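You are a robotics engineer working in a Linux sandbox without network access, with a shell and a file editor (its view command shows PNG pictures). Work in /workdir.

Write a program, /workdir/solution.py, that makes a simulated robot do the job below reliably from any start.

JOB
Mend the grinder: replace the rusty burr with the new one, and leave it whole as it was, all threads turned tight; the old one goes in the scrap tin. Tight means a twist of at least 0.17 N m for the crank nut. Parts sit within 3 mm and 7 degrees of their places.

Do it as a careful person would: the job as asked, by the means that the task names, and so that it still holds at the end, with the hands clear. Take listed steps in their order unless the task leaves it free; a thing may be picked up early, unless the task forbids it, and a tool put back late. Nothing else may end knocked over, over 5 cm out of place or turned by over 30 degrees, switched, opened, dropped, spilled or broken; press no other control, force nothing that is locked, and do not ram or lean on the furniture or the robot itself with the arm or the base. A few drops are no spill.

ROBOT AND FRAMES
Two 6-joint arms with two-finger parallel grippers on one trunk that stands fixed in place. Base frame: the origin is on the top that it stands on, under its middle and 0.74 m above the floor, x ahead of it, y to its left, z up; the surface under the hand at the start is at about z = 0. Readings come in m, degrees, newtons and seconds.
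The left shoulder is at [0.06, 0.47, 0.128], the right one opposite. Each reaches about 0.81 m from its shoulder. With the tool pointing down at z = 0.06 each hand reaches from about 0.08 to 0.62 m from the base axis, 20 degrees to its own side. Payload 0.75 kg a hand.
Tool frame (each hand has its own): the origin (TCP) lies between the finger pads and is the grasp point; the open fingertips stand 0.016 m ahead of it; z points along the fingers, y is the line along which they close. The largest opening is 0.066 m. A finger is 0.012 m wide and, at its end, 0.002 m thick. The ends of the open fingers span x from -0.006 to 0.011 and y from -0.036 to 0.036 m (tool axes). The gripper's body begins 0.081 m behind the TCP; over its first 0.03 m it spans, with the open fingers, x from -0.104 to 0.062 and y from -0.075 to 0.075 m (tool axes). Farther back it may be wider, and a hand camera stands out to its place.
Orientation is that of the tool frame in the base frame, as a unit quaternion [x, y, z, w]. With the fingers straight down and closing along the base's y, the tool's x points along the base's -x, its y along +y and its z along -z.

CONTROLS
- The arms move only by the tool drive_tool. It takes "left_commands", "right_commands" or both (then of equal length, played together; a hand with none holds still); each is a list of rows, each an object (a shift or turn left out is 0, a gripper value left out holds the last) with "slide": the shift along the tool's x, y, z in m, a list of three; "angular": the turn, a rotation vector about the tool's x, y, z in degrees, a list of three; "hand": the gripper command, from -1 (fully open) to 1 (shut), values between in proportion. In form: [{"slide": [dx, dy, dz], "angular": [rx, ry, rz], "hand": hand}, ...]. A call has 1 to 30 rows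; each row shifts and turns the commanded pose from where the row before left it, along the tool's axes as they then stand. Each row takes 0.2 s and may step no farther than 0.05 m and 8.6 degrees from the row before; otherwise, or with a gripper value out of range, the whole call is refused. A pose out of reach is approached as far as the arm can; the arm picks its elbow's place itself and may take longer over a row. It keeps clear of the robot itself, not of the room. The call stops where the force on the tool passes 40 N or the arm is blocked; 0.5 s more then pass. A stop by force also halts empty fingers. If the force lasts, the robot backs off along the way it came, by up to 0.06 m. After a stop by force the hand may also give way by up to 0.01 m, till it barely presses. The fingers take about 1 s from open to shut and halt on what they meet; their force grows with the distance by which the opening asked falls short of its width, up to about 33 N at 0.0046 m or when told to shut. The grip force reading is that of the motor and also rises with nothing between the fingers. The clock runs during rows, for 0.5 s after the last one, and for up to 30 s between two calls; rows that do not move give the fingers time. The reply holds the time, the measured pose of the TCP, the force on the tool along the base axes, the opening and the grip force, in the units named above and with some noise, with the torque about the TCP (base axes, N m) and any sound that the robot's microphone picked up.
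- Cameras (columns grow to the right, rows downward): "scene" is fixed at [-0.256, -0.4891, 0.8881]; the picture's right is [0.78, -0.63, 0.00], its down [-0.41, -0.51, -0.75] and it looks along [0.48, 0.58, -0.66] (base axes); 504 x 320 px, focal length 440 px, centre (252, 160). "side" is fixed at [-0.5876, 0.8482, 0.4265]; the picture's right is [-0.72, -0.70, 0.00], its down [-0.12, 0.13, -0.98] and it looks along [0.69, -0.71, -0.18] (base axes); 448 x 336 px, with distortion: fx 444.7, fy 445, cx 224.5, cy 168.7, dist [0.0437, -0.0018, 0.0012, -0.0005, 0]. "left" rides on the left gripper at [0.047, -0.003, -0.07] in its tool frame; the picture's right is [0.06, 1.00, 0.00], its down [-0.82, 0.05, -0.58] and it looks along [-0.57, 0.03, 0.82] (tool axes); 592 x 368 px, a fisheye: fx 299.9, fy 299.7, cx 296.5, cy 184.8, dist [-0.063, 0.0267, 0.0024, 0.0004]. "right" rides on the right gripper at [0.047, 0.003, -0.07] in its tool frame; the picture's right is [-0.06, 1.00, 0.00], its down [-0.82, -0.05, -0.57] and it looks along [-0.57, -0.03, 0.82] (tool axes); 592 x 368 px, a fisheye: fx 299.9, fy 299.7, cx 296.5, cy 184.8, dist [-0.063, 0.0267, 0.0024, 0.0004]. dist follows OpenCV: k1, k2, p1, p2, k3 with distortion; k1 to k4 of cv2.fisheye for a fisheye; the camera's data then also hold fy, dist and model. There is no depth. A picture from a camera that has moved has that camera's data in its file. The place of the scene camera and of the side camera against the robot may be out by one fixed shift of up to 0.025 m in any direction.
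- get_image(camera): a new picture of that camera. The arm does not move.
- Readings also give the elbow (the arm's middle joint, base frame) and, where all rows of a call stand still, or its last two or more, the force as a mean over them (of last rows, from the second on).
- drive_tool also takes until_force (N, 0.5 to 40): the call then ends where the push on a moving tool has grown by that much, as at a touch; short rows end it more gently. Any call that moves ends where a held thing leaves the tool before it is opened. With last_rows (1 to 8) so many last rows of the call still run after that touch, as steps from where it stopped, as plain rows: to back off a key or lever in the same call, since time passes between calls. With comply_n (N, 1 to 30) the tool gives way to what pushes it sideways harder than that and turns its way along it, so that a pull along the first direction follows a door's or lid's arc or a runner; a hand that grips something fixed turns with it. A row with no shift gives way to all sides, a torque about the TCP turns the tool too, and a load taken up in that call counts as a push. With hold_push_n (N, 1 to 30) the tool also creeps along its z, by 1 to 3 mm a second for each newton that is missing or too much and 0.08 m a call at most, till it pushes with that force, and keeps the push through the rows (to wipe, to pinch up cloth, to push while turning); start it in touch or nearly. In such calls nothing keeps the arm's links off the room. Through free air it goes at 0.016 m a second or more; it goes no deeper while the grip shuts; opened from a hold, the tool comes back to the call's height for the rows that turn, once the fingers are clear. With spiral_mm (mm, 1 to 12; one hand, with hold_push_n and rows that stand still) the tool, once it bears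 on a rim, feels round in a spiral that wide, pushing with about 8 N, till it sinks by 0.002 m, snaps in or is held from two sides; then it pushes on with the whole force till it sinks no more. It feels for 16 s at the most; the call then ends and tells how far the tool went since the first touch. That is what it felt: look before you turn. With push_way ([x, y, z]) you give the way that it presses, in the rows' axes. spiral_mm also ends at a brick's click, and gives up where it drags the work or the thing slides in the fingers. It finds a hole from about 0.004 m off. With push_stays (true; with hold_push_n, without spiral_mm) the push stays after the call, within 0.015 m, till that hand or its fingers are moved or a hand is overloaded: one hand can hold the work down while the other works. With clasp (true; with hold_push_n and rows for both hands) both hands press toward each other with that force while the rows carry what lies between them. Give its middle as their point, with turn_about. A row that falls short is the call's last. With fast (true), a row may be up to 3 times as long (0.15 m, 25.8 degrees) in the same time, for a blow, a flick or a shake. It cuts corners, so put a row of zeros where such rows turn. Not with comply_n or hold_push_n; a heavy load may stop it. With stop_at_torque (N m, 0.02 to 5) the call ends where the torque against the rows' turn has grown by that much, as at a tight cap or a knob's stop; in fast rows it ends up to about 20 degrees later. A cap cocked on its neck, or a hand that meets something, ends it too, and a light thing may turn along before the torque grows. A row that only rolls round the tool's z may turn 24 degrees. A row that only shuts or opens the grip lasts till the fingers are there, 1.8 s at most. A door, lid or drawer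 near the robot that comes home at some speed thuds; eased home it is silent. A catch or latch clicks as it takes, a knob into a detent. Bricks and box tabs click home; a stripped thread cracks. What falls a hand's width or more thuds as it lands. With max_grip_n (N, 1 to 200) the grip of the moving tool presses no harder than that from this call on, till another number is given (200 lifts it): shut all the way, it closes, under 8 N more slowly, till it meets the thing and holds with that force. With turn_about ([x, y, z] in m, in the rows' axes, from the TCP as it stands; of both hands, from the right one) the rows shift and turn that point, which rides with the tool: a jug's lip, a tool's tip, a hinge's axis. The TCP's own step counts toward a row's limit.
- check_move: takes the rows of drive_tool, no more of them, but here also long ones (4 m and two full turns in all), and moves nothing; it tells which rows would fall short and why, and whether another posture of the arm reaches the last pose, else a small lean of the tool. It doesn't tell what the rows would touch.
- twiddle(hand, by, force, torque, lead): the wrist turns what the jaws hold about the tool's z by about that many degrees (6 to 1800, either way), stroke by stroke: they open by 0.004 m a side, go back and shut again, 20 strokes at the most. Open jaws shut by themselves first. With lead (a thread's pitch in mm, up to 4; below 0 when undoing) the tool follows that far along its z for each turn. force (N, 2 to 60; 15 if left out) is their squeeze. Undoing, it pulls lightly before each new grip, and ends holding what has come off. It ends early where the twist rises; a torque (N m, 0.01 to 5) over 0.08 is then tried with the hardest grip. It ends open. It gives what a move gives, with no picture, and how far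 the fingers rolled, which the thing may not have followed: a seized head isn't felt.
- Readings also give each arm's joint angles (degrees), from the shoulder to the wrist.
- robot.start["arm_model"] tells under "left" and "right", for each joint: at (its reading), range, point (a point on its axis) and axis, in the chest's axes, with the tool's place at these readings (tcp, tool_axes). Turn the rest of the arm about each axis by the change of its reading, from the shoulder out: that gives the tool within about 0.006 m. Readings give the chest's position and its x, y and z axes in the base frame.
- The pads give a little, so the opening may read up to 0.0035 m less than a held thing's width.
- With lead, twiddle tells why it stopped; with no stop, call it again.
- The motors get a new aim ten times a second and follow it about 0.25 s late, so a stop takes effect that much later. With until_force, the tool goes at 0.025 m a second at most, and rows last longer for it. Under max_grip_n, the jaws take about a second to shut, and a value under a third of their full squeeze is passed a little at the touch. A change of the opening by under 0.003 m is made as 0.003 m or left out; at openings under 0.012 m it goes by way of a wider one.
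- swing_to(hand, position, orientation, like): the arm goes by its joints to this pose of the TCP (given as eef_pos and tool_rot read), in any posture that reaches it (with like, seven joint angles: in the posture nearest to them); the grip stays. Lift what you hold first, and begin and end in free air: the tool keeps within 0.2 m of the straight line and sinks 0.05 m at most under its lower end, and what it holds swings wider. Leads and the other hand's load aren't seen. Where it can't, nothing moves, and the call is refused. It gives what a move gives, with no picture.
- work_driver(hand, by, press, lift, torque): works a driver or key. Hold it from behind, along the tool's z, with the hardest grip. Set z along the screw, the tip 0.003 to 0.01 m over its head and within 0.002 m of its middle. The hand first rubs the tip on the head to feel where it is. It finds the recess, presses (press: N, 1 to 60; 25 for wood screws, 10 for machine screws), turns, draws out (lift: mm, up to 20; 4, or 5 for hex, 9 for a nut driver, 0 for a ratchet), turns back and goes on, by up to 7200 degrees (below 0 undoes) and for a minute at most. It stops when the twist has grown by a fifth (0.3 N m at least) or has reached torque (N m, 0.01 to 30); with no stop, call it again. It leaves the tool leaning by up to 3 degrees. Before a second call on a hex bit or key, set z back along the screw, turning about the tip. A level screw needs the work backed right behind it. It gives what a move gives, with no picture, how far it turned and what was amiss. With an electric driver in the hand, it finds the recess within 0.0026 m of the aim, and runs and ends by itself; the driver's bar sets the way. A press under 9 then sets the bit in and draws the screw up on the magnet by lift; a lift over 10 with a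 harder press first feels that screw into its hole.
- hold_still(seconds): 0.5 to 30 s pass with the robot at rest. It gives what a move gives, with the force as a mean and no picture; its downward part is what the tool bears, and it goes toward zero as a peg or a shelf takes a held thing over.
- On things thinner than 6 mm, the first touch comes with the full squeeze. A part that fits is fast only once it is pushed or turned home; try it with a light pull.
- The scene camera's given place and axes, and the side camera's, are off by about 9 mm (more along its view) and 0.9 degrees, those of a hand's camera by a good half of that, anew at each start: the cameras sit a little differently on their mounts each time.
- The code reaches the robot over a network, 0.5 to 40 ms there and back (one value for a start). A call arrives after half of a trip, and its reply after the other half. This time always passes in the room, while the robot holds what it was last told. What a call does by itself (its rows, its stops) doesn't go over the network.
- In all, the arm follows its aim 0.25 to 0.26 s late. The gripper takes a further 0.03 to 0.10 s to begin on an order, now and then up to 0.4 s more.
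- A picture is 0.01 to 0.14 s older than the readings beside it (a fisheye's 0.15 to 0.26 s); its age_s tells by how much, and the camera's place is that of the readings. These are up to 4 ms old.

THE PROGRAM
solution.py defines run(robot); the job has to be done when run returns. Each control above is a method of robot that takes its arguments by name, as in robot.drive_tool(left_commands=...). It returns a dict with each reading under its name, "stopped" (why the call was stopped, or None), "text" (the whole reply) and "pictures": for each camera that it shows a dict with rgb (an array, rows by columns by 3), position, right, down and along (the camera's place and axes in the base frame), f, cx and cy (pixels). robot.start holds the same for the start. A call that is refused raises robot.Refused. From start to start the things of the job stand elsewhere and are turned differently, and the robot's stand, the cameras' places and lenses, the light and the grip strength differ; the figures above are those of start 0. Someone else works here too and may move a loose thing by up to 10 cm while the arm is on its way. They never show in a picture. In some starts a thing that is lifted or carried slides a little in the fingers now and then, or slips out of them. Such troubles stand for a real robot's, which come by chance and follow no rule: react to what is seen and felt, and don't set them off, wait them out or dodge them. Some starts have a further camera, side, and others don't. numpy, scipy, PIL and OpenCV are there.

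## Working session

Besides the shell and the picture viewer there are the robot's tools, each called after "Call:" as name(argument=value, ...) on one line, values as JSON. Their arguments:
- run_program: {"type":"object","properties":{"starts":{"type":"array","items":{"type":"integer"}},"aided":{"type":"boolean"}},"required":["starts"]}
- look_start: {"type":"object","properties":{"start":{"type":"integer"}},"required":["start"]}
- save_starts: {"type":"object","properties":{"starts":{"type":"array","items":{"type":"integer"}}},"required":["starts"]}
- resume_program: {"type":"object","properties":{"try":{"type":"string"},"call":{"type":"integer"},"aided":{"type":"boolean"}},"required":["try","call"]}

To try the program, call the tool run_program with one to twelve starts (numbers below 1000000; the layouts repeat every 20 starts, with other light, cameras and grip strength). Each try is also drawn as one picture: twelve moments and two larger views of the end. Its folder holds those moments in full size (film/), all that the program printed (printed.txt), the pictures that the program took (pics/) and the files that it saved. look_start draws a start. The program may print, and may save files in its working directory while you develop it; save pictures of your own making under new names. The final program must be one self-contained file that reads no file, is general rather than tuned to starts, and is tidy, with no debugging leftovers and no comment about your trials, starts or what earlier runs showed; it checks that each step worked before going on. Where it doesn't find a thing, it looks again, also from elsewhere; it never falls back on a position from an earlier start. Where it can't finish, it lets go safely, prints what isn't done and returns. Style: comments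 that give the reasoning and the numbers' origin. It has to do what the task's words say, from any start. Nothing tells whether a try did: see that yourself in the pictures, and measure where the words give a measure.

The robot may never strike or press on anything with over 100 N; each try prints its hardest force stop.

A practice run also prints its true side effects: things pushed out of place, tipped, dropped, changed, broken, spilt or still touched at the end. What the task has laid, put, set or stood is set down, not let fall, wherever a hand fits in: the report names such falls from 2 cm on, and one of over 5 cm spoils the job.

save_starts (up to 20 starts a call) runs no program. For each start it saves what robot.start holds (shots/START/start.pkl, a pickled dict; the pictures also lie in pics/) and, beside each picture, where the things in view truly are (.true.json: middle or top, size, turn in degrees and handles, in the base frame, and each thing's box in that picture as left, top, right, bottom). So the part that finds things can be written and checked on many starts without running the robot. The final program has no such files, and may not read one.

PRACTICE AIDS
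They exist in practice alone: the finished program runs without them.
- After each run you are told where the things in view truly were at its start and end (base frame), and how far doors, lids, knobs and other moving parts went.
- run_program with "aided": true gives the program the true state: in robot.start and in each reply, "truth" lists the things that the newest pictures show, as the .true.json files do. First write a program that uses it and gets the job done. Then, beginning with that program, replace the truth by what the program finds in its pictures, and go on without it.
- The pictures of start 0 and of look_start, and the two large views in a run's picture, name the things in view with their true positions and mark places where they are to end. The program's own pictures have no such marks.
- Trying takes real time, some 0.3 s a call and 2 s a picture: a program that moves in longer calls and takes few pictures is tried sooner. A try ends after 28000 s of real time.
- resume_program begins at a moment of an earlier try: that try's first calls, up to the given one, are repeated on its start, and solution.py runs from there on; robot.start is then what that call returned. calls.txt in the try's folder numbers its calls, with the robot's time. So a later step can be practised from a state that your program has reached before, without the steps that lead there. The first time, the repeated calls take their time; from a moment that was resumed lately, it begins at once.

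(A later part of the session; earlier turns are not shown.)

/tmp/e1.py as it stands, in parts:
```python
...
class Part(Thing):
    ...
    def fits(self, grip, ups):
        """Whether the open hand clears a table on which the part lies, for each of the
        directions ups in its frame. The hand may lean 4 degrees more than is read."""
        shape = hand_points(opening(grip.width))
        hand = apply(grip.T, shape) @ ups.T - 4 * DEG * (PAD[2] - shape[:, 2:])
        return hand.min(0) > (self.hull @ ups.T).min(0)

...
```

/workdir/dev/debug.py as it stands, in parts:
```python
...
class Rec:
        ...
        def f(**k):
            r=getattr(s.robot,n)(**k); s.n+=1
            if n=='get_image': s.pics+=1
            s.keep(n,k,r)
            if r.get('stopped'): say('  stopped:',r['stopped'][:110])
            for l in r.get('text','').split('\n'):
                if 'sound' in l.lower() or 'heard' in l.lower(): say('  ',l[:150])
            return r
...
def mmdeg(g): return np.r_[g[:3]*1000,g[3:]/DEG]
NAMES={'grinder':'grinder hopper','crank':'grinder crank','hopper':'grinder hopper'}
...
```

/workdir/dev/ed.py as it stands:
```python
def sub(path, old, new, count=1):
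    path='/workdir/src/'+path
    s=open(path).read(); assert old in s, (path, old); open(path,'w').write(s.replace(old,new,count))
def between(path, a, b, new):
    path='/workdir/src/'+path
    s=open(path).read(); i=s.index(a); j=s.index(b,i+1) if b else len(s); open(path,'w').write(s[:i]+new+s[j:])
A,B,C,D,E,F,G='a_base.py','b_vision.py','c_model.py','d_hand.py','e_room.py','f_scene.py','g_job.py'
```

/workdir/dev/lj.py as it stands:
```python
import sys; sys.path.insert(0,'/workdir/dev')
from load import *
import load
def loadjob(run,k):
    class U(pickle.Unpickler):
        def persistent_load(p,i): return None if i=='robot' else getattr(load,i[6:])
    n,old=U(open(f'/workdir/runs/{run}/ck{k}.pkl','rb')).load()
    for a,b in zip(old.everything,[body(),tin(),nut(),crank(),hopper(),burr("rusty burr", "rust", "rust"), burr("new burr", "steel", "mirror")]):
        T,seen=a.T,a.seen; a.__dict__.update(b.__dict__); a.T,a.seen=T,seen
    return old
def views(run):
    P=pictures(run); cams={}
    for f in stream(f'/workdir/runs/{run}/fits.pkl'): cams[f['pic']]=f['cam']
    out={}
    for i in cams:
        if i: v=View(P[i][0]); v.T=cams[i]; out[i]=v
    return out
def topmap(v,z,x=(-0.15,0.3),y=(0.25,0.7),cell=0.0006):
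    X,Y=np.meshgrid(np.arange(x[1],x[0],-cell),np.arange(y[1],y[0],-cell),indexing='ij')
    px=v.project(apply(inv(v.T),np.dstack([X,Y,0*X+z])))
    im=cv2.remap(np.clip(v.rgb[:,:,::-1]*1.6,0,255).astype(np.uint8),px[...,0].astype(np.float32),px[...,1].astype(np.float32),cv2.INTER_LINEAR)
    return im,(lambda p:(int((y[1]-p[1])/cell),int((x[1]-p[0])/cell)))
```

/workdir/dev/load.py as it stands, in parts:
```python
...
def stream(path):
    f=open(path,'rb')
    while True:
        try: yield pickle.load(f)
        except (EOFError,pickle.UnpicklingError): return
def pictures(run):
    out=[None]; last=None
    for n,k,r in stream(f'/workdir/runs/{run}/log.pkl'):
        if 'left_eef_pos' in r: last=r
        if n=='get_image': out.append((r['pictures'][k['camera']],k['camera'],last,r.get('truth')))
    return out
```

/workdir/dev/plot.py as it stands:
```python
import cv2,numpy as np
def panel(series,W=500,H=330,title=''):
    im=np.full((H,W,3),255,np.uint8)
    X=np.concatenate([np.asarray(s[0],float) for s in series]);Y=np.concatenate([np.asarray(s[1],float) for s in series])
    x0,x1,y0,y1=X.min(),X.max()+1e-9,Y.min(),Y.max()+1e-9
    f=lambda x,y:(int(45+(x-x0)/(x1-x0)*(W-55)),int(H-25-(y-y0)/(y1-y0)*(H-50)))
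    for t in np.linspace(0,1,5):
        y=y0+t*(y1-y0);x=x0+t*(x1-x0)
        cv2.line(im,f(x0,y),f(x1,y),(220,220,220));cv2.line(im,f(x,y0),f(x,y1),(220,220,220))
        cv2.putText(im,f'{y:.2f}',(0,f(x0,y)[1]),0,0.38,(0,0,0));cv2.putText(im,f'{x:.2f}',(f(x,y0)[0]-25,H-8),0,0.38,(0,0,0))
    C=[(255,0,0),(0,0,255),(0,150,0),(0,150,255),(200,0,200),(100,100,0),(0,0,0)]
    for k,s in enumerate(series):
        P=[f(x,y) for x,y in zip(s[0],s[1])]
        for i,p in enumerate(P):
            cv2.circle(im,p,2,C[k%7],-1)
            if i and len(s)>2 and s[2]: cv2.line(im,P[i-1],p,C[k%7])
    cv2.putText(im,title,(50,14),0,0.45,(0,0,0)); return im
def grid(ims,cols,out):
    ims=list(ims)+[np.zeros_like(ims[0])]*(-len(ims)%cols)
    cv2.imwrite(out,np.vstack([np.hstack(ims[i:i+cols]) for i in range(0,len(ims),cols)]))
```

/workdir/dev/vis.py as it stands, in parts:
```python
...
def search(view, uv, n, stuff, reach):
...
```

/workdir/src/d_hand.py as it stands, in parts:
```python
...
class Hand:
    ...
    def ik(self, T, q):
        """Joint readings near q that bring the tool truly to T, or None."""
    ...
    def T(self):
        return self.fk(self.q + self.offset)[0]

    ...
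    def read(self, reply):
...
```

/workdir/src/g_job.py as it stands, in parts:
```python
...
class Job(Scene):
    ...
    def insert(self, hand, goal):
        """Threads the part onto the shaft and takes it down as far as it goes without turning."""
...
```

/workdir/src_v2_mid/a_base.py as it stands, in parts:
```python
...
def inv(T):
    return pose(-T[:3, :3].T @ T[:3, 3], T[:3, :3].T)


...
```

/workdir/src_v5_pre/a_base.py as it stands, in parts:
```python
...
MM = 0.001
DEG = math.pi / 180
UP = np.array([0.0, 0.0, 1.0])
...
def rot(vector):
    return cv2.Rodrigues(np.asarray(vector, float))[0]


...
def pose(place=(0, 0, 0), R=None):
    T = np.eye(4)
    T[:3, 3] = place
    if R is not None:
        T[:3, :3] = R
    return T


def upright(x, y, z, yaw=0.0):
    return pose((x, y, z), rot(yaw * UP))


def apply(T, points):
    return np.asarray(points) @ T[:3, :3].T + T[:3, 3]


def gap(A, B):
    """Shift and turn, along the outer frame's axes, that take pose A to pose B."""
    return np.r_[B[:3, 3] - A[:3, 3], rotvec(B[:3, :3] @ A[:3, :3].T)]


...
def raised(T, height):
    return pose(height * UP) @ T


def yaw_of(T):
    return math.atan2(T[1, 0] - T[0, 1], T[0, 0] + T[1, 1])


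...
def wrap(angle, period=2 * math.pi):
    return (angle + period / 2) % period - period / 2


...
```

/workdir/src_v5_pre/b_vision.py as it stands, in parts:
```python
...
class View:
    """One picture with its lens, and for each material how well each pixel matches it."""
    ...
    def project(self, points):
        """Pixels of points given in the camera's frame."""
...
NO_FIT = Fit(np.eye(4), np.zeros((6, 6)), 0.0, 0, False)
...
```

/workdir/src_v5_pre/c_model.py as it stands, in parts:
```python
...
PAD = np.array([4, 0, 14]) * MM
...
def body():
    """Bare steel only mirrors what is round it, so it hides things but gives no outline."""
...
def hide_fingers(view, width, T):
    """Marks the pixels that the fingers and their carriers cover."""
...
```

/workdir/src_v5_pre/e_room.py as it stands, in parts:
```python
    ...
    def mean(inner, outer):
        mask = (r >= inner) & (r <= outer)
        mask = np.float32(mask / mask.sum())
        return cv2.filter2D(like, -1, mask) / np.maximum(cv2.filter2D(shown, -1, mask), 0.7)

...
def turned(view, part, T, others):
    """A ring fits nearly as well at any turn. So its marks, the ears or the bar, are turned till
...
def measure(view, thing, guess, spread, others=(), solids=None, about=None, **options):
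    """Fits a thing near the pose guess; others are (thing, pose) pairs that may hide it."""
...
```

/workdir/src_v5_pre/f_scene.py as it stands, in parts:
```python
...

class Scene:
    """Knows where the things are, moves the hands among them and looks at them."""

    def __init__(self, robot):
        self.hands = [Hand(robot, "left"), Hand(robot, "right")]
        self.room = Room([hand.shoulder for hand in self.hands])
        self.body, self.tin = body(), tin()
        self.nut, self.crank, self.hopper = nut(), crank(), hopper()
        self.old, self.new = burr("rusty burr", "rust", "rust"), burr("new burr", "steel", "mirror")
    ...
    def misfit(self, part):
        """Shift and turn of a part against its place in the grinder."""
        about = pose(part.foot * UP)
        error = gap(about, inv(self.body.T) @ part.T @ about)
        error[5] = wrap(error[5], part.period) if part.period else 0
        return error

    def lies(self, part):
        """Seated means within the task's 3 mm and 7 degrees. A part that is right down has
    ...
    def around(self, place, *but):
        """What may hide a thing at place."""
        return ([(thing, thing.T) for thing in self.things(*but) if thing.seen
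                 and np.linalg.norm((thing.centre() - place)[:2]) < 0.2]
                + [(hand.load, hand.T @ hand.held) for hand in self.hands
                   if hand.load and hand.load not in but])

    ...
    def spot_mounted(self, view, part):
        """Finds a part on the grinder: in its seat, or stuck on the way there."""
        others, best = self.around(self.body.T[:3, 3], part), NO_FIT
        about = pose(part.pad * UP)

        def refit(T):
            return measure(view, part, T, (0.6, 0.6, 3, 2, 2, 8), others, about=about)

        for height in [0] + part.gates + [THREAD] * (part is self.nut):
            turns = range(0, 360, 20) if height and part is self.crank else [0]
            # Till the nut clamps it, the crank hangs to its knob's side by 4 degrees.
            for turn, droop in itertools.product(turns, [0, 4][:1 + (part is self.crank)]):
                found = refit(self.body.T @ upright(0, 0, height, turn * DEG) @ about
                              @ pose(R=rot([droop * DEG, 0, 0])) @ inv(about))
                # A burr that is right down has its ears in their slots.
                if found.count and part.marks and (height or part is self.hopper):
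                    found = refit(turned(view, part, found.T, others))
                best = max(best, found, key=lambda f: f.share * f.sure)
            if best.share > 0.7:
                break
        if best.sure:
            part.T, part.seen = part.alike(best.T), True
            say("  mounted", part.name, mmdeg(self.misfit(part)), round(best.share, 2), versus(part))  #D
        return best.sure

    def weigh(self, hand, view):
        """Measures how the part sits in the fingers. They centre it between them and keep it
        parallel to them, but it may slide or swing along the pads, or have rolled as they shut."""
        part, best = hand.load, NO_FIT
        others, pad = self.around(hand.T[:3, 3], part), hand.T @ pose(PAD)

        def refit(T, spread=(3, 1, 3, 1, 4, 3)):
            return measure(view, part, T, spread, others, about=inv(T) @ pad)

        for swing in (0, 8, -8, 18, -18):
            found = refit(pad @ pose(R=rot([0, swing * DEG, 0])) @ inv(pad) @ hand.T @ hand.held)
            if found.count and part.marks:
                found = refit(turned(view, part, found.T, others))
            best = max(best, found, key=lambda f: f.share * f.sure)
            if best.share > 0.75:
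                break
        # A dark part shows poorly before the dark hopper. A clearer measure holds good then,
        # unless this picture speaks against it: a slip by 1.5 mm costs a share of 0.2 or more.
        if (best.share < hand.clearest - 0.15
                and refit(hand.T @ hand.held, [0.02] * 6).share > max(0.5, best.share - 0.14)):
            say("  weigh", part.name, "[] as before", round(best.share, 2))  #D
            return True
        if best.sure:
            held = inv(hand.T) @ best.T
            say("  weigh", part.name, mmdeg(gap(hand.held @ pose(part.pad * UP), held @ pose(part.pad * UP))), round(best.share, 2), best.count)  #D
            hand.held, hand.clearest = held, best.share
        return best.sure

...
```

```bash
cd /workdir && python3 - <<'E'
import sys; sys.path.insert(0,'dev')
from ed import *
between(F,"    def weigh(self","        # A dark part shows",'''    def weigh(self, hand, view):
        """Measures how the part sits in the fingers. They centre it between them and keep it
        parallel to them, but it may slide or swing along the pads, or have rolled as they shut."""
        part, was, pad = hand.load, hand.T @ hand.held, hand.T @ pose(PAD)
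        others = self.around(hand.T[:3, 3], part)

        def refit(T, spread=(3, 1, 3, 1, 4, 3), **options):
            return measure(view, part, T, spread, others, about=inv(T) @ pad, **options)

        best = refit(was, reaches=(3, 2, 2)) if hand.clearest else NO_FIT
        for slide, swing in ((0, 0), (0, 8), (0, -8), (7, 0), (0, 18), (0, -18), (14, 0)):
            found = refit(raised(pad @ pose(R=rot([0, swing * DEG, 0])) @ inv(pad) @ was, -slide * MM))
            if found.count and part.marks:
                found = refit(turned(view, part, found.T, others))
            best = max(found, best, key=lambda f: f.share * f.sure)
            if best.share > max(0.75, hand.clearest - 0.08):
                break
''')
sub(F,"refit(hand.T @ hand.held, [0.02] * 6)","refit(was, [0.02] * 6)")
E
cat > dev/weightest.py <<'E'
import sys; sys.path.insert(0,'/workdir/dev')
from lj import *
import load,time
load.say=lambda *a:None
S=pickle.load(open('/workdir/dev/weighset.pkl','rb'))
jobs={}
def setup(s):
    key=s['run'],s['k']
    if key not in jobs:
        try: jobs[key]=loadjob(*key)
        except Exception: jobs[key]=None
    job=jobs[key]
    if job is None: return None
    hand=job.hands[s['side']=='right']; part=[t for t in job.everything if t.name==s['name']][0]
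    for h in job.hands: h.load=None
    hand.read(s['reply']); T=s['cam']@inv(hand.eye); hand.offset=np.zeros(6); hand.offset=hand.ik(T,hand.q)-hand.q
    hand.load=part; hand.clearest=s['clearest']
    v=View(s['picture']); v.T=s['cam']; hide_fingers(v,hand.width,inv(hand.eye))
    return job,hand,part,v
if __name__=='__main__':
  part_i=int(sys.argv[1]); R={}
  for s in S[part_i::2]:
    x=setup(s)
    if not x: continue
    job,hand,part,v=x; ref=s['cam']@s['T']; pad=hand.T@pose(PAD)
    for case,(sl,sw) in enumerate([(0,0),(4,0),(10,0),(15,0),(0,12),(3,-20)]):
        if case and (s['pic']+case)%3: continue
        prior=s['cam']@s['guess'] if case==0 else raised(pad@pose(R=rot([0,sw*DEG,0]))@inv(pad)@ref,sl*MM)
        hand.held=inv(hand.T)@prior; hand.clearest=s['clearest']; t=time.time()
        ok=job.weigh(hand,v); new=hand.T@hand.held
        a=pose(part.foot*UP); e=mmdeg(gap(ref@a,new@a))
        if part is job.nut: e[5]=0
        bad=not ok or np.linalg.norm(e[:3])>1.5 or np.linalg.norm(e[3:])>3
        R.setdefault((part.name,case),[]).append((ok,bad,time.time()-t))
        if bad: print(s['run'],s['pic'],part.name,case,ok,e,round(s['share'],2),round(hand.clearest,2),flush=True)
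  for k in sorted(R): print(k,len(R[k]),np.sum(R[k],0))
E
(OMP_NUM_THREADS=1 python3 dev/weightest.py 0 > /tmp/w0.txt &  OMP_NUM_THREADS=1 python3 dev/weightest.py 1 > /tmp/w1.txt; wait); cat /tmp/w0.txt /tmp/w1.txt | grep -v "^(" | cut -c1-130; grep -h "^(" /tmp/w0.txt /tmp/w1.txt | sort | awk '{printf "%s; ", $0} END {print ""}'
```

```text
031_start39 44 hopper 0 True [  7.09   1.31 -15.4    2.13 -11.59   0.52] 0.26 0.84
031_start39 44 hopper 1 True [  7.09   1.33 -15.41   2.17 -11.58   0.53] 0.26 0.84
031_start39 44 hopper 4 True [  6.84   1.38 -15.22   2.24 -11.01   0.48] 0.26 0.84
031_start39 46 hopper 0 True [  0.17   8.72 -14.44  16.28   0.11  -0.11] 0.25 0.85
031_start39 46 hopper 2 False [ 0.  0. 10.  0.  0. -0.] 0.25 0
031_start39 46 hopper 5 True [  0.18   8.72 -14.44  16.29   0.07  -0.18] 0.25 0.84
031_start39 48 hopper 0 True [  0.2    8.5  -13.95  16.31   0.16  -0.17] 0.26 0.83
031_start39 48 hopper 3 False [ 0.  0. 15. -0. -0.  0.] 0.26 0
031_start41 59 crank nut 4 True [-0.46  0.67  0.75  3.21  1.69  0.  ] 0.92 0.86
031_start41 71 crank nut 4 True [ 1.36 -0.43 -1.69 -1.25 -4.2   0.  ] 0.78 0.76
031_start42 51 crank 3 True [ 0.06  1.02  1.55  0.97  0.12 -0.09] 0.92 0.96
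031_start43 43 new burr 2 False [-0. -0. 10. -0.  0.  0.] 0.78 0.8
031_start43 43 new burr 5 False [ 1.42  5.29  3.69 19.32 -5.16 -0.17] 0.78 0.8
031_start44 49 rusty burr 5 False [-0.06  5.9   4.2  20.    0.23 -0.09] 0.8 0
031_start44 55 new burr 5 False [ -4.05  -3.89   3.88 -13.85  14.43   0.05] 0.78 0
031_start44 79 crank nut 5 True [ 0.71  1.27 -0.99  5.33 -2.77  0.  ] 0.97 0.79
031_start45 56 crank nut 4 True [-0.31  1.15  1.06  3.61  0.63  0.  ] 0.93 0.88
031_start46 62 crank nut 4 True [-0.4   0.94  0.88  3.34  1.59  0.  ] 0.97 0.93
031_start47 38 new burr 1 False [-0.  0.  4.  0. -0. -0.] 0.76 0
031_start47 38 new burr 4 True [-0.7  -0.71 -2.53  1.56 -0.64 -1.04] 0.76 0.68
031_start47 60 crank nut 3 True [-0.99 -0.57  0.24 -2.76  4.86  0.  ] 0.8 0.8
031_start47 65 crank nut 4 True [-1.21 -0.8   1.43 -2.    3.15  0.  ] 0.94 0.92
031_start49 56 crank nut 4 True [ 0.45  1.16  1.19  3.94 -1.95  0.  ] 0.97 0.9
031_start50 62 new burr 1 True [-1.05 -2.07 -1.77  1.66 -3.36  1.19] 0.83 0.63
030_start26 14 crank nut 0 True [-0.03 -1.03  0.25 -6.09  0.42  0.  ] 0.82 0.97
030_start26 14 crank nut 1 True [-0.04 -0.82  0.06 -5.38  0.46  0.  ] 0.82 0.98
030_start26 14 crank nut 4 True [-0.04 -1.13  0.31 -6.59  0.56  0.  ] 0.82 0.97
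030_start26 74 crank nut 4 True [-0.89  0.62  0.7   2.8   3.5   0.  ] 0.92 0.86
030_start27 14 crank nut 0 True [ 0.49  0.49 -0.11  3.29 -3.51  0.  ] 0.92 1.0
030_start27 14 crank nut 1 True [ 0.36  0.42 -0.2   3.02 -2.95  0.  ] 0.92 1.0
030_start27 14 crank nut 4 True [ 0.67  0.72  0.13  4.23 -4.14  0.  ] 0.92 1.0
030_start27 34 rusty burr 5 False [ 0.    5.54  4.38 20.    0.02 -0.13] 0.81 0
030_start27 52 crank 5 True [-0.69 -0.68  1.15  2.64 -2.3   0.3 ] 1.0 0.97
030_start27 58 crank nut 5 True [-0.24  1.19 -1.14  3.91  1.05  0.  ] 0.96 0.94
030_start32 38 new burr 1 False [-0. -0.  4. -0. -0.  0.] 0.83 0
030_start37 14 crank nut 0 True [ 0.68  0.64  0.32  3.07 -3.51  0.  ] 0.89 1.0
030_start37 14 crank nut 1 True [ 0.71  0.66  0.39  3.05 -3.38  0.  ] 0.89 1.0
030_start37 14 crank nut 4 True [ 1.08  0.9   0.76  3.8  -4.28  0.  ] 0.89 1.0
030_start38 57 crank 3 True [-2.82  2.05  2.19  2.39  2.61  0.09] 0.77 1.0
031_start39 45 hopper 0 True [  0.3    8.45 -14.29  16.61   4.04  24.55] 0.21 0.83
031_start39 45 hopper 3 False [ 0. -0. 15. -0. -0. -0.] 0.21 0
031_start39 47 hopper 0 True [ -0.04  11.01 -16.13  15.51   4.84  27.56] 0.26 0.82
031_start39 47 hopper 1 True [ -0.03  11.01 -16.13  15.5    4.83  27.55] 0.26 0.82
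031_start39 47 hopper 4 False [  0.01  -8.49   4.11 -12.    -0.01   0.02] 0.26 0
031_start39 65 crank nut 4 True [-0.82 -0.24  0.77 -1.28  2.84  0.  ] 0.94 0.89
031_start40 56 crank nut 4 True [ 0.33  1.95  2.01  4.52 -1.39  0.  ] 0.93 0.95
031_start41 14 crank nut 4 True [ 0.1  -0.77  0.62 -3.88 -0.27  0.  ] 0.94 0.89
031_start41 38 new burr 1 False [-0. -0.  4.  0. -0.  0.] 0.79 0
031_start41 58 crank nut 5 True [ 0.94 -0.51 -1.61  0.8   1.35  0.  ] 0.84 0.69
031_start41 76 crank 2 True [-0.24 -1.56  1.82  1.81  0.02  0.22] 0.97 0.8
031_start43 57 crank 3 True [-0.5  -1.02  1.22  0.93 -0.64  0.02] 0.96 0.77
031_start44 56 new burr 0 True [ 0.07 -0.54 -0.62 -3.43 -0.35  0.09] 0.81 0.76
031_start44 56 new burr 1 False [ 0.  0.  4. -0. -0.  0.] 0.81 0.78
031_start45 51 crank 3 True [-0.05  0.99  1.46  0.86  0.16 -0.03] 0.93 0.94
031_start47 61 crank nut 5 True [ 0.29  0.3   0.63  1.07 -3.25  0.  ] 0.76 0.73
031_start48 46 new burr 5 True [ 0.01 -0.59 -0.17 -3.71 -0.32  0.11] 0.87 0.79
031_start50 45 crank 3 True [-0.26 -1.34  1.5   3.55 -0.25  0.38] 1.0 0.97
030_start27 17 crank nut 4 True [ 0.26 -0.72  0.41 -3.16 -1.03  0.  ] 0.99 0.92
030_start27 41 new burr 1 True [ 0.68 -1.21 -0.55 -3.11 -2.32 -1.5 ] 0.85 0.69
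030_start32 15 crank nut 3 True [ 1.15  0.25 -1.03  0.8  -4.38  0.  ] 0.97 0.9
030_start32 57 crank nut 0 True [-0.17 -0.68  0.16 -3.95  0.96  0.  ] 0.9 1.0
030_start32 57 crank nut 3 True [-0.16 -0.56  0.06 -3.59  0.95  0.  ] 0.9 1.0
030_start38 34 rusty burr 5 False [ -0.53  -5.84   4.08 -19.92   1.83   0.11] 0.82 0.81
030_start38 46 new burr 2 False [-0.  0. 10. -0. -0. -0.] 0.83 0.77
030_start38 46 new burr 5 False [ -0.01  -5.49   3.52 -19.99   0.08   0.48] 0.83 0.77
('crank nut', 0) 40 [40.    1.    2.07]; ('crank nut', 0) 40 [40.    3.    2.33]; ('crank nut', 1) 11 [11.    0.    0.56]; ('crank nut', 1) 24 [24.    3.    1.56]; ('crank nut', 2) 5 [5.   0.   0.72]; ('crank nut', 2) 5 [5.   0.   1.16]; ('crank nut', 3) 11 [11.    1.    3.74]; ('crank nut', 3) 24 [24.    2.    6.12]; ('crank nut', 4) 11 [11.    4.    0.64]; ('crank nut', 4) 24 [24.   10.    1.24]; ('crank nut', 5) 5 [5.   2.   0.32]; ('crank nut', 5) 5 [5.   2.   0.82]; ('crank', 0) 38 [38.    0.    2.84]; ('crank', 0) 39 [39.    0.    4.19]; ('crank', 1) 11 [11.    0.    0.92]; ('crank', 1) 24 [24.    0.    1.35]; ('crank', 2) 4 [4.   1.   0.76]; ('crank', 2) 5 [5.   0.   0.76]; ('crank', 3) 24 [24.    3.    4.78]; ('crank', 3) 9 [9.  2.  2.7]; ('crank', 4) 11 [11.    0.    2.17]; ('crank', 4) 24 [24.    0.    3.22]; ('crank', 5) 4 [4.   0.   0.44]; ('crank', 5) 5 [5.   1.   0.67]; ('hopper', 0) 39 [39.    2.   30.86]; ('hopper', 0) 40 [40.    3.   32.48]; ('hopper', 1) 13 [13.   1.  12.9]; ('hopper', 1) 22 [22.    1.   13.28]; ('hopper', 2) 2 [2.   0.   6.93]; ('hopper', 2) 7 [ 6.    1.   10.74]; ('hopper', 3) 11 [10.    1.   20.24]; ('hopper', 3) 24 [23.    1.   40.42]; ('hopper', 4) 13 [12.    1.   14.97]; ('hopper', 4) 22 [22.    1.   13.11]; ('hopper', 5) 2 [2.   0.   5.75]; ('hopper', 5) 7 [7.   1.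   6.08]; ('new burr', 0) 20 [20.    0.    8.65]; ('new burr', 0) 20 [20.    1.    7.26]; ('new burr', 1) 10 [ 8.    3.   10.93]; ('new burr', 1) 6 [4.   3.   9.46]; ('new burr', 2) 3 [2.   1.   3.79]; ('new burr', 2) 4 [3.   1.   6.37]; ('new burr', 3) 11 [11.    0.   21.94]; ('new burr', 3) 6 [ 6.    0.   14.25]; ('new burr', 4) 10 [10.    1.   11.88]; ('new burr', 4) 6 [6.   0.   5.78]; ('new burr', 5) 3 [2.   2.   2.23]; ('new burr', 5) 4 [2.   2.   8.14]; ('rusty burr', 0) 20 [20.    0.    7.78]; ('rusty burr', 0) 20 [20.    0.   10.16]; ('rusty burr', 1) 10 [10.    0.   12.96]; ('rusty burr', 1) 5 [5.   0.   7.25]; ('rusty burr', 2) 3 [3.  0.  6.5]; ('rusty burr', 2) 4 [4.   0.   7.92]; ('rusty burr', 3) 11 [11.    0.   23.59]; ('rusty burr', 3) 7 [ 7.    0.   16.17]; ('rusty burr', 4) 10 [10.    0.    9.16]; ('rusty burr', 4) 5 [5.   0.   6.33]; ('rusty burr', 5) 3 [1.   2.   7.31]; ('rusty burr', 5) 4 [3.   1.   6.81]; 
```

```bash
cd /workdir && python3 - <<'E'
import sys; sys.path.insert(0,'dev')
from ed import *
sub(F,"for slide, swing in ((0, 0), (0, 8), (0, -8), (7, 0), (0, 18), (0, -18), (14, 0)):","for slide, swing in SLIPS:")
sub(F,"class Scene:",'''# The slides (mm) and swings (degrees) in the fingers from which a held part's fit is started.
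SLIPS = [(0, 0), (4, 0), (0, 8), (0, -8), (8, 0), (0, 18), (0, -18), (12, 0), (16, 0)]


class Scene:''')
E
cat dev/hopinsp.py; python3 dev/hopinsp.py '031*' 2>&1 | cut -c1-170 | tail -40
```

```text
import sys,re; sys.path.insert(0,'/workdir/dev')
from load import *
rows=[]
for d in sorted(sum([glob.glob('/workdir/runs/'+p) for p in sys.argv[1:]],[])):
    txt=open(d+'/out.txt').read()
    if 'see that all' not in txt: continue
    cams={f['pic']:f['cam'] for f in stream(d+'/fits.pkl')}
    for l in txt[txt.index('see that all'):].split('\n'):
        if 'plan ' in l: break
        m=re.search(r'p(\d+) .*mounted hopper \[(.*?)\] (\S+) .*truth.* yaw (\S+)',l)
        if m:
            e=np.array(m.group(2).split(),float); c=cams[int(m.group(1))]
            rows.append((round(math.degrees(math.atan2(c[1,2],c[0,2]))),round(float(c[2,2]),2),d[-11:],m.group(1),e[:3],round(float(wrap((e[5]-float(m.group(4)))*DEG,math.pi)/DEG),1),m.group(3)))
for r in sorted(rows,key=lambda r:r[0]): print(*r)
-89 -0.7 031_start46 65 [ 0.17 -0.23  0.31] -0.3 0.88
-67 -0.57 031_start43 66 [ 0.66  0.79 -0.24] -1.0 0.74
-67 -0.42 031_start48 66 [0.38 1.52 0.93] -1.6 0.7
-65 -0.57 031_start49 59 [ 0.51  0.17 -0.07] -1.8 0.77
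-63 -0.57 031_start40 59 [0.06 0.14 0.76] -1.0 0.74
-62 -0.57 031_start45 59 [ 0.71 -0.29  0.36] -2.2 0.71
-56 -0.4 031_start41 64 [0.28 0.52 0.68] -4.4 0.76
-15 -0.57 031_start41 62 [ 0.67  0.09 -0.23] -5.5 0.75
4 -0.71 031_start44 82 [ 2.69 -1.31  1.38] -1.9 0.74
16 -0.71 031_start39 68 [2.26 2.82 1.33] 2.0 0.75
24 -0.71 031_start50 83 [0.59 0.17 0.12] 1.4 0.71
25 -0.71 031_start47 68 [-0.32 -0.1   1.5 ] -0.9 0.79
26 -0.7 031_start41 63 [-1.39 -1.77  3.04] -1.4 0.72
121 -0.71 031_start42 59 [ 0.69  0.56 -0.46] 1.3 0.7
```

```bash
cd /workdir && cat dev/zoom.py | head -30; python3 dev/zoom.py 031_start41:62,63,64+031_start39:68+031_start49:59+031_start44:82 "hopper" 420
```

```text
"""zoom.py run pics name [half]: crops round the best fit of a thing"""
import sys; sys.path.insert(0,'/workdir/dev')
from load import *
ims=[]
name=sys.argv[2]; S=int(sys.argv[3]) if len(sys.argv)>3 else 400
for spec in sys.argv[1].split('+'):
    run,idx=spec.split(':'); P=pictures(run); F=list(stream(f'/workdir/runs/{run}/fits.pkl'))
    for i in map(int,idx.split(',')):
        fs=[f for f in F if f['pic']==i and f['name']==name and len(f['px'])]
        if not fs: print('none',i); continue
        f=max(fs,key=lambda f:f['count']*(1.5-0.5/max(f['share'],.01))); v=View(P[i][0])
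        lo,hi=f['px'].min(0),f['px'].max(0); px=(lo+hi)/2; half=(hi-lo).max()*0.65+4; s=S/2/half
        M=np.array([[-s,0,S/2+s*px[0]],[0,-s,S/2+s*px[1]]])
        im=cv2.warpAffine(np.ascontiguousarray(P[i][0]['rgb'][:,:,::-1]),M,(S,S),flags=cv2.INTER_CUBIC)
        for u,g in zip(f['px'],f['good']): cv2.circle(im,tuple(np.round((M@np.r_[u,1])*8).astype(int)),10,(255,255,0) if g else (255,0,255),-1,cv2.LINE_AA,3)
        cv2.putText(im,f"{run[4:]} {i} {f['share']:.2f}/{f['count']}",(3,14),0,0.5,(0,255,255),1); ims.append(im)
grid(ims,1600//S,'/workdir/v/a.png')
```

View /workdir/v/a.png

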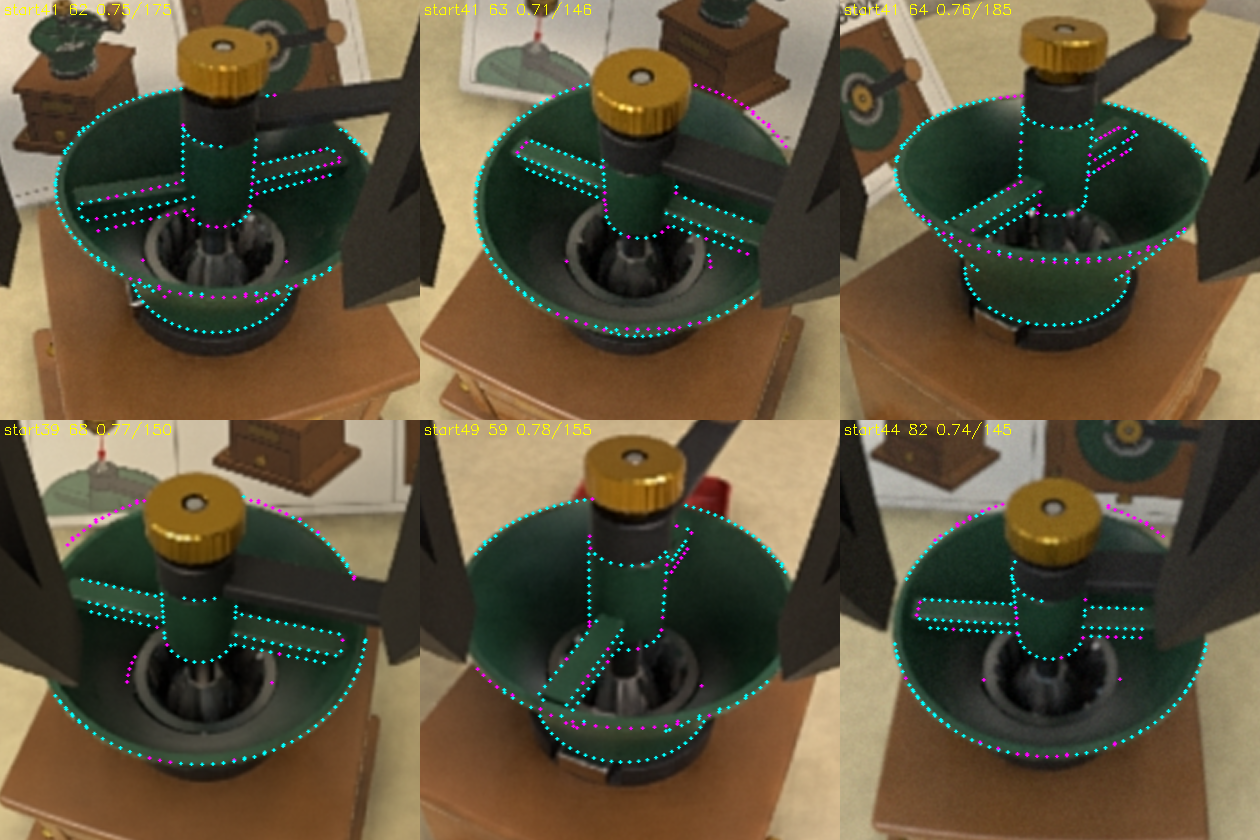

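```bash
cd /workdir && cat > dev/mountset.py <<'E'
import sys,re; sys.path.insert(0,'/workdir/dev')
from lj import *
S=[]
for pat in sys.argv[1].split(','):
  for d in sorted(glob.glob('/workdir/runs/'+pat)):
    run=d.split('/')[-1]; txt=open(d+'/out.txt').read().split('\n')
    P=pictures(run); F=list(stream(d+'/fits.pkl')); k=0
    for l in txt:
        m=re.search(r'checkpoint (\d+)',l)
        if m: k=int(m.group(1))
        m=re.search(r'^\[(\d+) p(\d+).*mounted (crank nut|crank|hopper|rusty burr|new burr) \[(.*?)\] (\S+)',l)
        if m:
            p=int(m.group(2)); name=m.group(3)
            fs=[f for f in F if f['pic']==p and f['name']==name]
            t=[t for t in P[p][3] or [] if t['name']==NAMES.get(name,name)]
            S.append(dict(run=run,pic=p,k=k,name=name,side=P[p][1],picture=P[p][0],reply=P[p][2],cam=fs[0]['cam'],was=np.array(m.group(4).split(),float),share=float(m.group(5)),truth=t,clearest=0))
pickle.dump(S,open('/workdir/dev/mountset.pkl','wb')); print(len(S))
E
python3 dev/mountset.py '031*,030*'
cat > dev/mounttest.py <<'E'
import sys; sys.path.insert(0,'/workdir/dev')
from lj import *
import load,weightest
load.say=lambda *a:None
S=pickle.load(open('/workdir/dev/mountset.pkl','rb'))
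R={}
for s in S:
    if s['name'] not in sys.argv[1].split(',') or not s['truth']: continue
    x=weightest.setup(s)
    if not x: continue
    job,hand,part,v=x; hand.load=None
    if s['k']==9 and s['name']!='crank nut' and s['pic']>75 and s['run']=='031_start41': continue
    ok=job.spot_mounted(v,part); e=mmdeg(job.misfit(part)); t=s['truth'][0]
    yaw=wrap((t.get('yaw',0)+90)*DEG-yaw_of(job.body.T),part.period)/DEG if part.period else 0
    R.setdefault((part.name,s['k']),[]).append(np.r_[e[:5],e[5]-yaw,s['was'][:5],s['was'][5]-yaw])
    if len(sys.argv)>2: print(s['run'],s['pic'],s['k'],ok,job.lies(part),e,round(yaw,1),'was',s['was'])
for k in sorted(R):
    r=np.array(R[k]); print(k,len(r),'rms',np.sqrt((r**2).mean(0)),'\n      max',np.abs(r).max(0))
E
python3 - <<'E'
import sys; sys.path.insert(0,'dev')
from ed import *
sub(F,'''        def refit(T):
            return measure(view, part, T, (0.6, 0.6, 3, 2, 2, 8), others, about=about)
''','''        def refit(T, **options):
            return measure(view, part, T, (0.6, 0.6, 3, 2, 2, 8), others, about=about, **options)
''')
sub(F,'''                found = refit(self.body.T @ upright(0, 0, height, turn * DEG) @ about
                              @ pose(R=rot([droop * DEG, 0, 0])) @ inv(about))
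''','''                guess = (self.body.T @ upright(0, 0, height, turn * DEG) @ about
                         @ pose(R=rot([droop * DEG, 0, 0])) @ inv(about))
                found = refit(guess)
''')
sub(F,'''                best = max(best, found, key=lambda f: f.share * f.sure)
            if best.share > 0.7:''','''                best = max(best, found, refit(guess, reaches=NARROW), key=lambda f: f.share * f.sure)
            if best.share > 0.7:''')
sub(F,"refit(was, reaches=(3, 2, 2))","refit(was, reaches=NARROW)")
sub(F,"SLIPS = [","""# A wide search can take one of two close edges for the other; so a narrow one is tried too.
NARROW = (3, 3, 2, 2)
SLIPS = [""")
E
OMP_NUM_THREADS=1 python3 dev/mounttest.py "hopper" v | grep -E " 9 True|^\(|max" | cut -c1-170;  OMP_NUM_THREADS=1 python3 dev/mounttest.py "crank,crank nut,new burr"
```

```text
161
031_start39 68 9 True seat [ 0.98  0.54 -0.03  0.18 -0.42  2.72] -0.9 was [ 2.26  2.82  1.33  2.81 -1.72  1.02]
031_start40 59 9 True seat [ 0.06  0.14  0.76  0.51  0.27 -0.97] 0.3 was [ 0.06  0.14  0.76  0.51  0.27 -0.97]
031_start41 62 9 True grinder [ 0.67  0.09 -0.23  0.22  0.58 -7.51] -2.6 was [ 0.67  0.09 -0.23  0.22  0.58 -7.51]
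031_start41 63 9 True seat [-0.19  0.24  0.62  0.3   0.99  1.95] -2.6 was [-1.39 -1.77  3.04 -1.99  2.06 -3.43]
031_start41 64 9 True grinder [ 0.28  0.52  0.68  0.28 -0.36 -6.37] -2.6 was [ 0.28  0.52  0.68  0.28 -0.36 -6.37]
031_start42 59 9 True seat [ 0.69  0.56 -0.46  0.61 -1.55  1.31] -0.1 was [ 0.69  0.56 -0.46  0.61 -1.55  1.31]
031_start43 66 9 True seat [ 0.66  0.79 -0.24  0.35  0.17 -1.01] -0.2 was [ 0.66  0.79 -0.24  0.35  0.17 -1.01]
031_start44 82 9 True seat [ 2.69 -1.31  1.38 -2.54 -2.41 -1.89] -0.9 was [ 2.69 -1.31  1.38 -2.54 -2.41 -1.89]
031_start45 59 9 True seat [ 0.71 -0.29  0.36 -0.27  0.12 -2.23] -0.1 was [ 0.71 -0.29  0.36 -0.27  0.12 -2.23]
031_start46 65 9 True seat [ 0.19 -0.31  0.25 -0.44  0.22 -0.38] 0.2 was [ 0.17 -0.23  0.31 -0.3   0.28 -0.34]
031_start47 68 9 True seat [ 0.32  0.46  0.69 -0.13  0.16  0.02] -0.2 was [-0.32 -0.1   1.5  -0.56  0.78 -0.86]
031_start48 66 9 True seat [ 0.38  1.52  0.93  1.32 -0.24  0.45] 2.3 was [ 0.38  1.52  0.93  1.32 -0.24  0.45]
031_start49 59 9 True seat [ 0.51  0.17 -0.07 -0.07  0.34 -2.82] -2.1 was [ 0.51  0.17 -0.07 -0.07  0.34 -2.82]
031_start50 83 9 True seat [ 0.43  0.09  0.09 -0.28 -0.09  0.72] -1.4 was [ 0.59  0.17  0.12 -0.19 -0.15  0.42]
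030_start26 77 9 True seat [ 0.35  0.37  0.44  0.28 -0.03 -1.11] -0.0 was [ 0.43  0.25  0.24 -0.27  0.55 -0.41]
030_start27 61 9 True seat [-0.27 -0.23  0.93 -0.42  0.38 -4.45] 0.2 was [-1.96 -1.61  3.03 -1.45  2.46 -1.6 ]
030_start27 63 9 True seat [ 0.84 -0.45 -0.13 -0.3  -0.24  2.67] 0.2 was [ 3.41 -0.04  1.12  0.5  -2.98  0.22]
030_start31 65 9 True seat [ 1.06 -0.39 -0.21 -0.17 -0.23 -0.07] 0.1 was [ 1.18 -0.52 -0.36 -0.24 -0.28 -0.04]
030_start32 59 9 True seat [-0.76  0.08  0.91 -0.36  0.52  3.06] 0.6 was [-2.11 -2.09  3.22 -1.94  1.99 -2.25]
030_start32 60 9 True seat [-0.6   0.52  0.68 -0.17  0.35  3.67] 0.6 was [-2.3  -2.21  3.84 -2.69  1.37 -3.19]
030_start32 61 9 True seat [ 2.1  -0.92  1.41 -1.24 -2.38 -1.28] 0.6 was [ 2.1  -0.92  1.41 -1.24 -2.38 -1.28]
030_start37 59 9 True seat [ 1.22  0.84 -0.18  0.16 -0.73  1.52] -0.6 was [ 2.99  2.93  0.74  2.45 -2.57  0.85]
030_start38 66 9 True seat [ 2.48 -2.18 -1.79 -1.36 -1.51 -0.96] 0.1 was [ 2.48 -2.18 -1.79 -1.36 -1.51 -0.96]
('hopper', 3) 3 rms [0.84 0.74 0.6  0.77 0.25 0.42 0.83 0.74 0.59 0.77 0.25 0.42] 
      max [1.28 1.09 0.82 1.21 0.35 0.54 1.28 1.09 0.82 1.21 0.35 0.54]
('hopper', 6) 18 rms [0.49 1.31 0.52 0.85 0.55 0.58 0.49 1.35 0.56 0.92 0.21 0.58] 
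      max [0.75 1.87 0.93 1.18 1.42 1.37 0.75 1.87 0.93 1.24 0.38 1.38]
('hopper', 9) 23 rms [1.06 0.76 0.75 0.77 0.92 2.5  1.66 1.37 1.6  1.39 1.51 2.  ] 
      max [2.69 2.18 1.79 2.54 2.41 4.86 3.41 2.93 3.84 2.81 2.98 4.86]
('crank', 7) 18 rms [0.31 0.45 0.71 4.24 0.56 0.78 0.31 0.45 0.71 4.2  0.62 0.74] 
      max [0.58 0.89 1.43 4.99 1.07 1.48 0.6  0.89 1.43 4.91 1.41 1.43]
('crank', 9) 18 rms [0.3  0.26 0.62 1.36 1.2  1.28 0.32 0.19 0.64 1.12 1.17 1.02] 
      max [0.64 0.78 1.24 2.95 2.62 3.27 0.67 0.41 1.18 2.65 2.47 2.65]
('crank nut', 1) 20 rms [0.27 0.2  6.57 0.56 0.67 0.   0.27 0.2  6.57 0.56 0.67 0.  ] 
      max [0.6  0.47 7.6  1.17 1.09 0.   0.6  0.47 7.6  1.17 1.09 0.  ]
('crank nut', 8) 18 rms [0.34 0.26 0.56 0.81 0.63 0.   0.36 0.26 0.54 0.83 1.23 0.  ] 
      max [0.74 0.73 0.91 1.4  1.   0.   0.74 0.73 0.91 2.07 2.94 0.  ]
('crank nut', 9) 20 rms [0.46 0.27 0.59 1.1  1.03 0.   0.48 0.26 0.58 1.   0.98 0.  ] 
      max [0.91 0.63 1.05 2.1  1.75 0.   1.01 0.63 1.05 1.9  1.75 0.  ]
('new burr', 5) 18 rms [0.38 0.37 0.46 0.47 0.66 1.68 0.39 0.37 0.48 0.53 0.53 1.81] 
      max [0.8  0.69 0.9  0.91 1.67 5.14 0.8  0.69 0.92 1.11 1.17 5.14]
```

```bash
cd /workdir && cat > /tmp/bar.py <<'E'
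import sys; sys.path.insert(0,'/workdir/dev')
from lj import *
import load,weightest
load.say=lambda *a:None
S=pickle.load(open('/workdir/dev/mountset.pkl','rb'))
ims=[]
for s in S:
    if s['name']!='hopper' or not s['truth'] or (s['run'][4:],s['pic']) not in [('start41',62),('start41',63),('start39',68),('start32',59),('start44',82),('start27',61)]: continue
    job,hand,part,v=weightest.setup(s); hand.load=None
    T=job.body.T.copy(); T[:3,:3]=rot((s['truth'][0]['yaw']+90)*DEG*UP)
    f=measure(v,part,T,(0.6,0.6,1,1,1,0.01),job.around(job.body.T[:3,3],part),solids=part.solids[:3],about=pose(part.pad*UP),reaches=(3,2,2))
    T=f.T
    # unwarp onto the plane x=0 (bar's mid plane): y across, z up
    ys=np.arange(55,-55,-0.14)*MM; zs=np.arange(162,128,-0.14)*MM
    Y,Z=np.meshgrid(ys,zs); px=v.project(apply(inv(v.T)@T,np.dstack([0*Y,Y,Z])))
    im=cv2.remap(np.clip(np.asarray(s['picture']['rgb'],np.float32)[:,:,::-1]*3,0,255).astype(np.uint8),px[...,0].astype(np.float32),px[...,1].astype(np.float32),cv2.INTER_CUBIC)
    eye=apply(inv(T),v.T[:3,3])
    for x,z,c in ((4,147,(255,255,0)),(-4,147,(255,255,0)),(-4,142,(255,0,255))):
        for y in np.arange(-44,45,4):
            p=np.array([x,y,z])*MM; q=eye+(p-eye)*eye[0]/(eye[0]-p[0])
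            cv2.circle(im,(int((55-q[1]/MM)/0.14),int((162-q[2]/MM)/0.14)),1,c,-1)
    cv2.putText(im,f"{s['run'][4:]} {s['pic']} eye {eye*1000}",(3,14),0,0.5,(0,255,255),1); ims.append(im)
grid(ims,2,'/workdir/v/a.png')
E
python3 /tmp/bar.py
```

```text
(no output)
```

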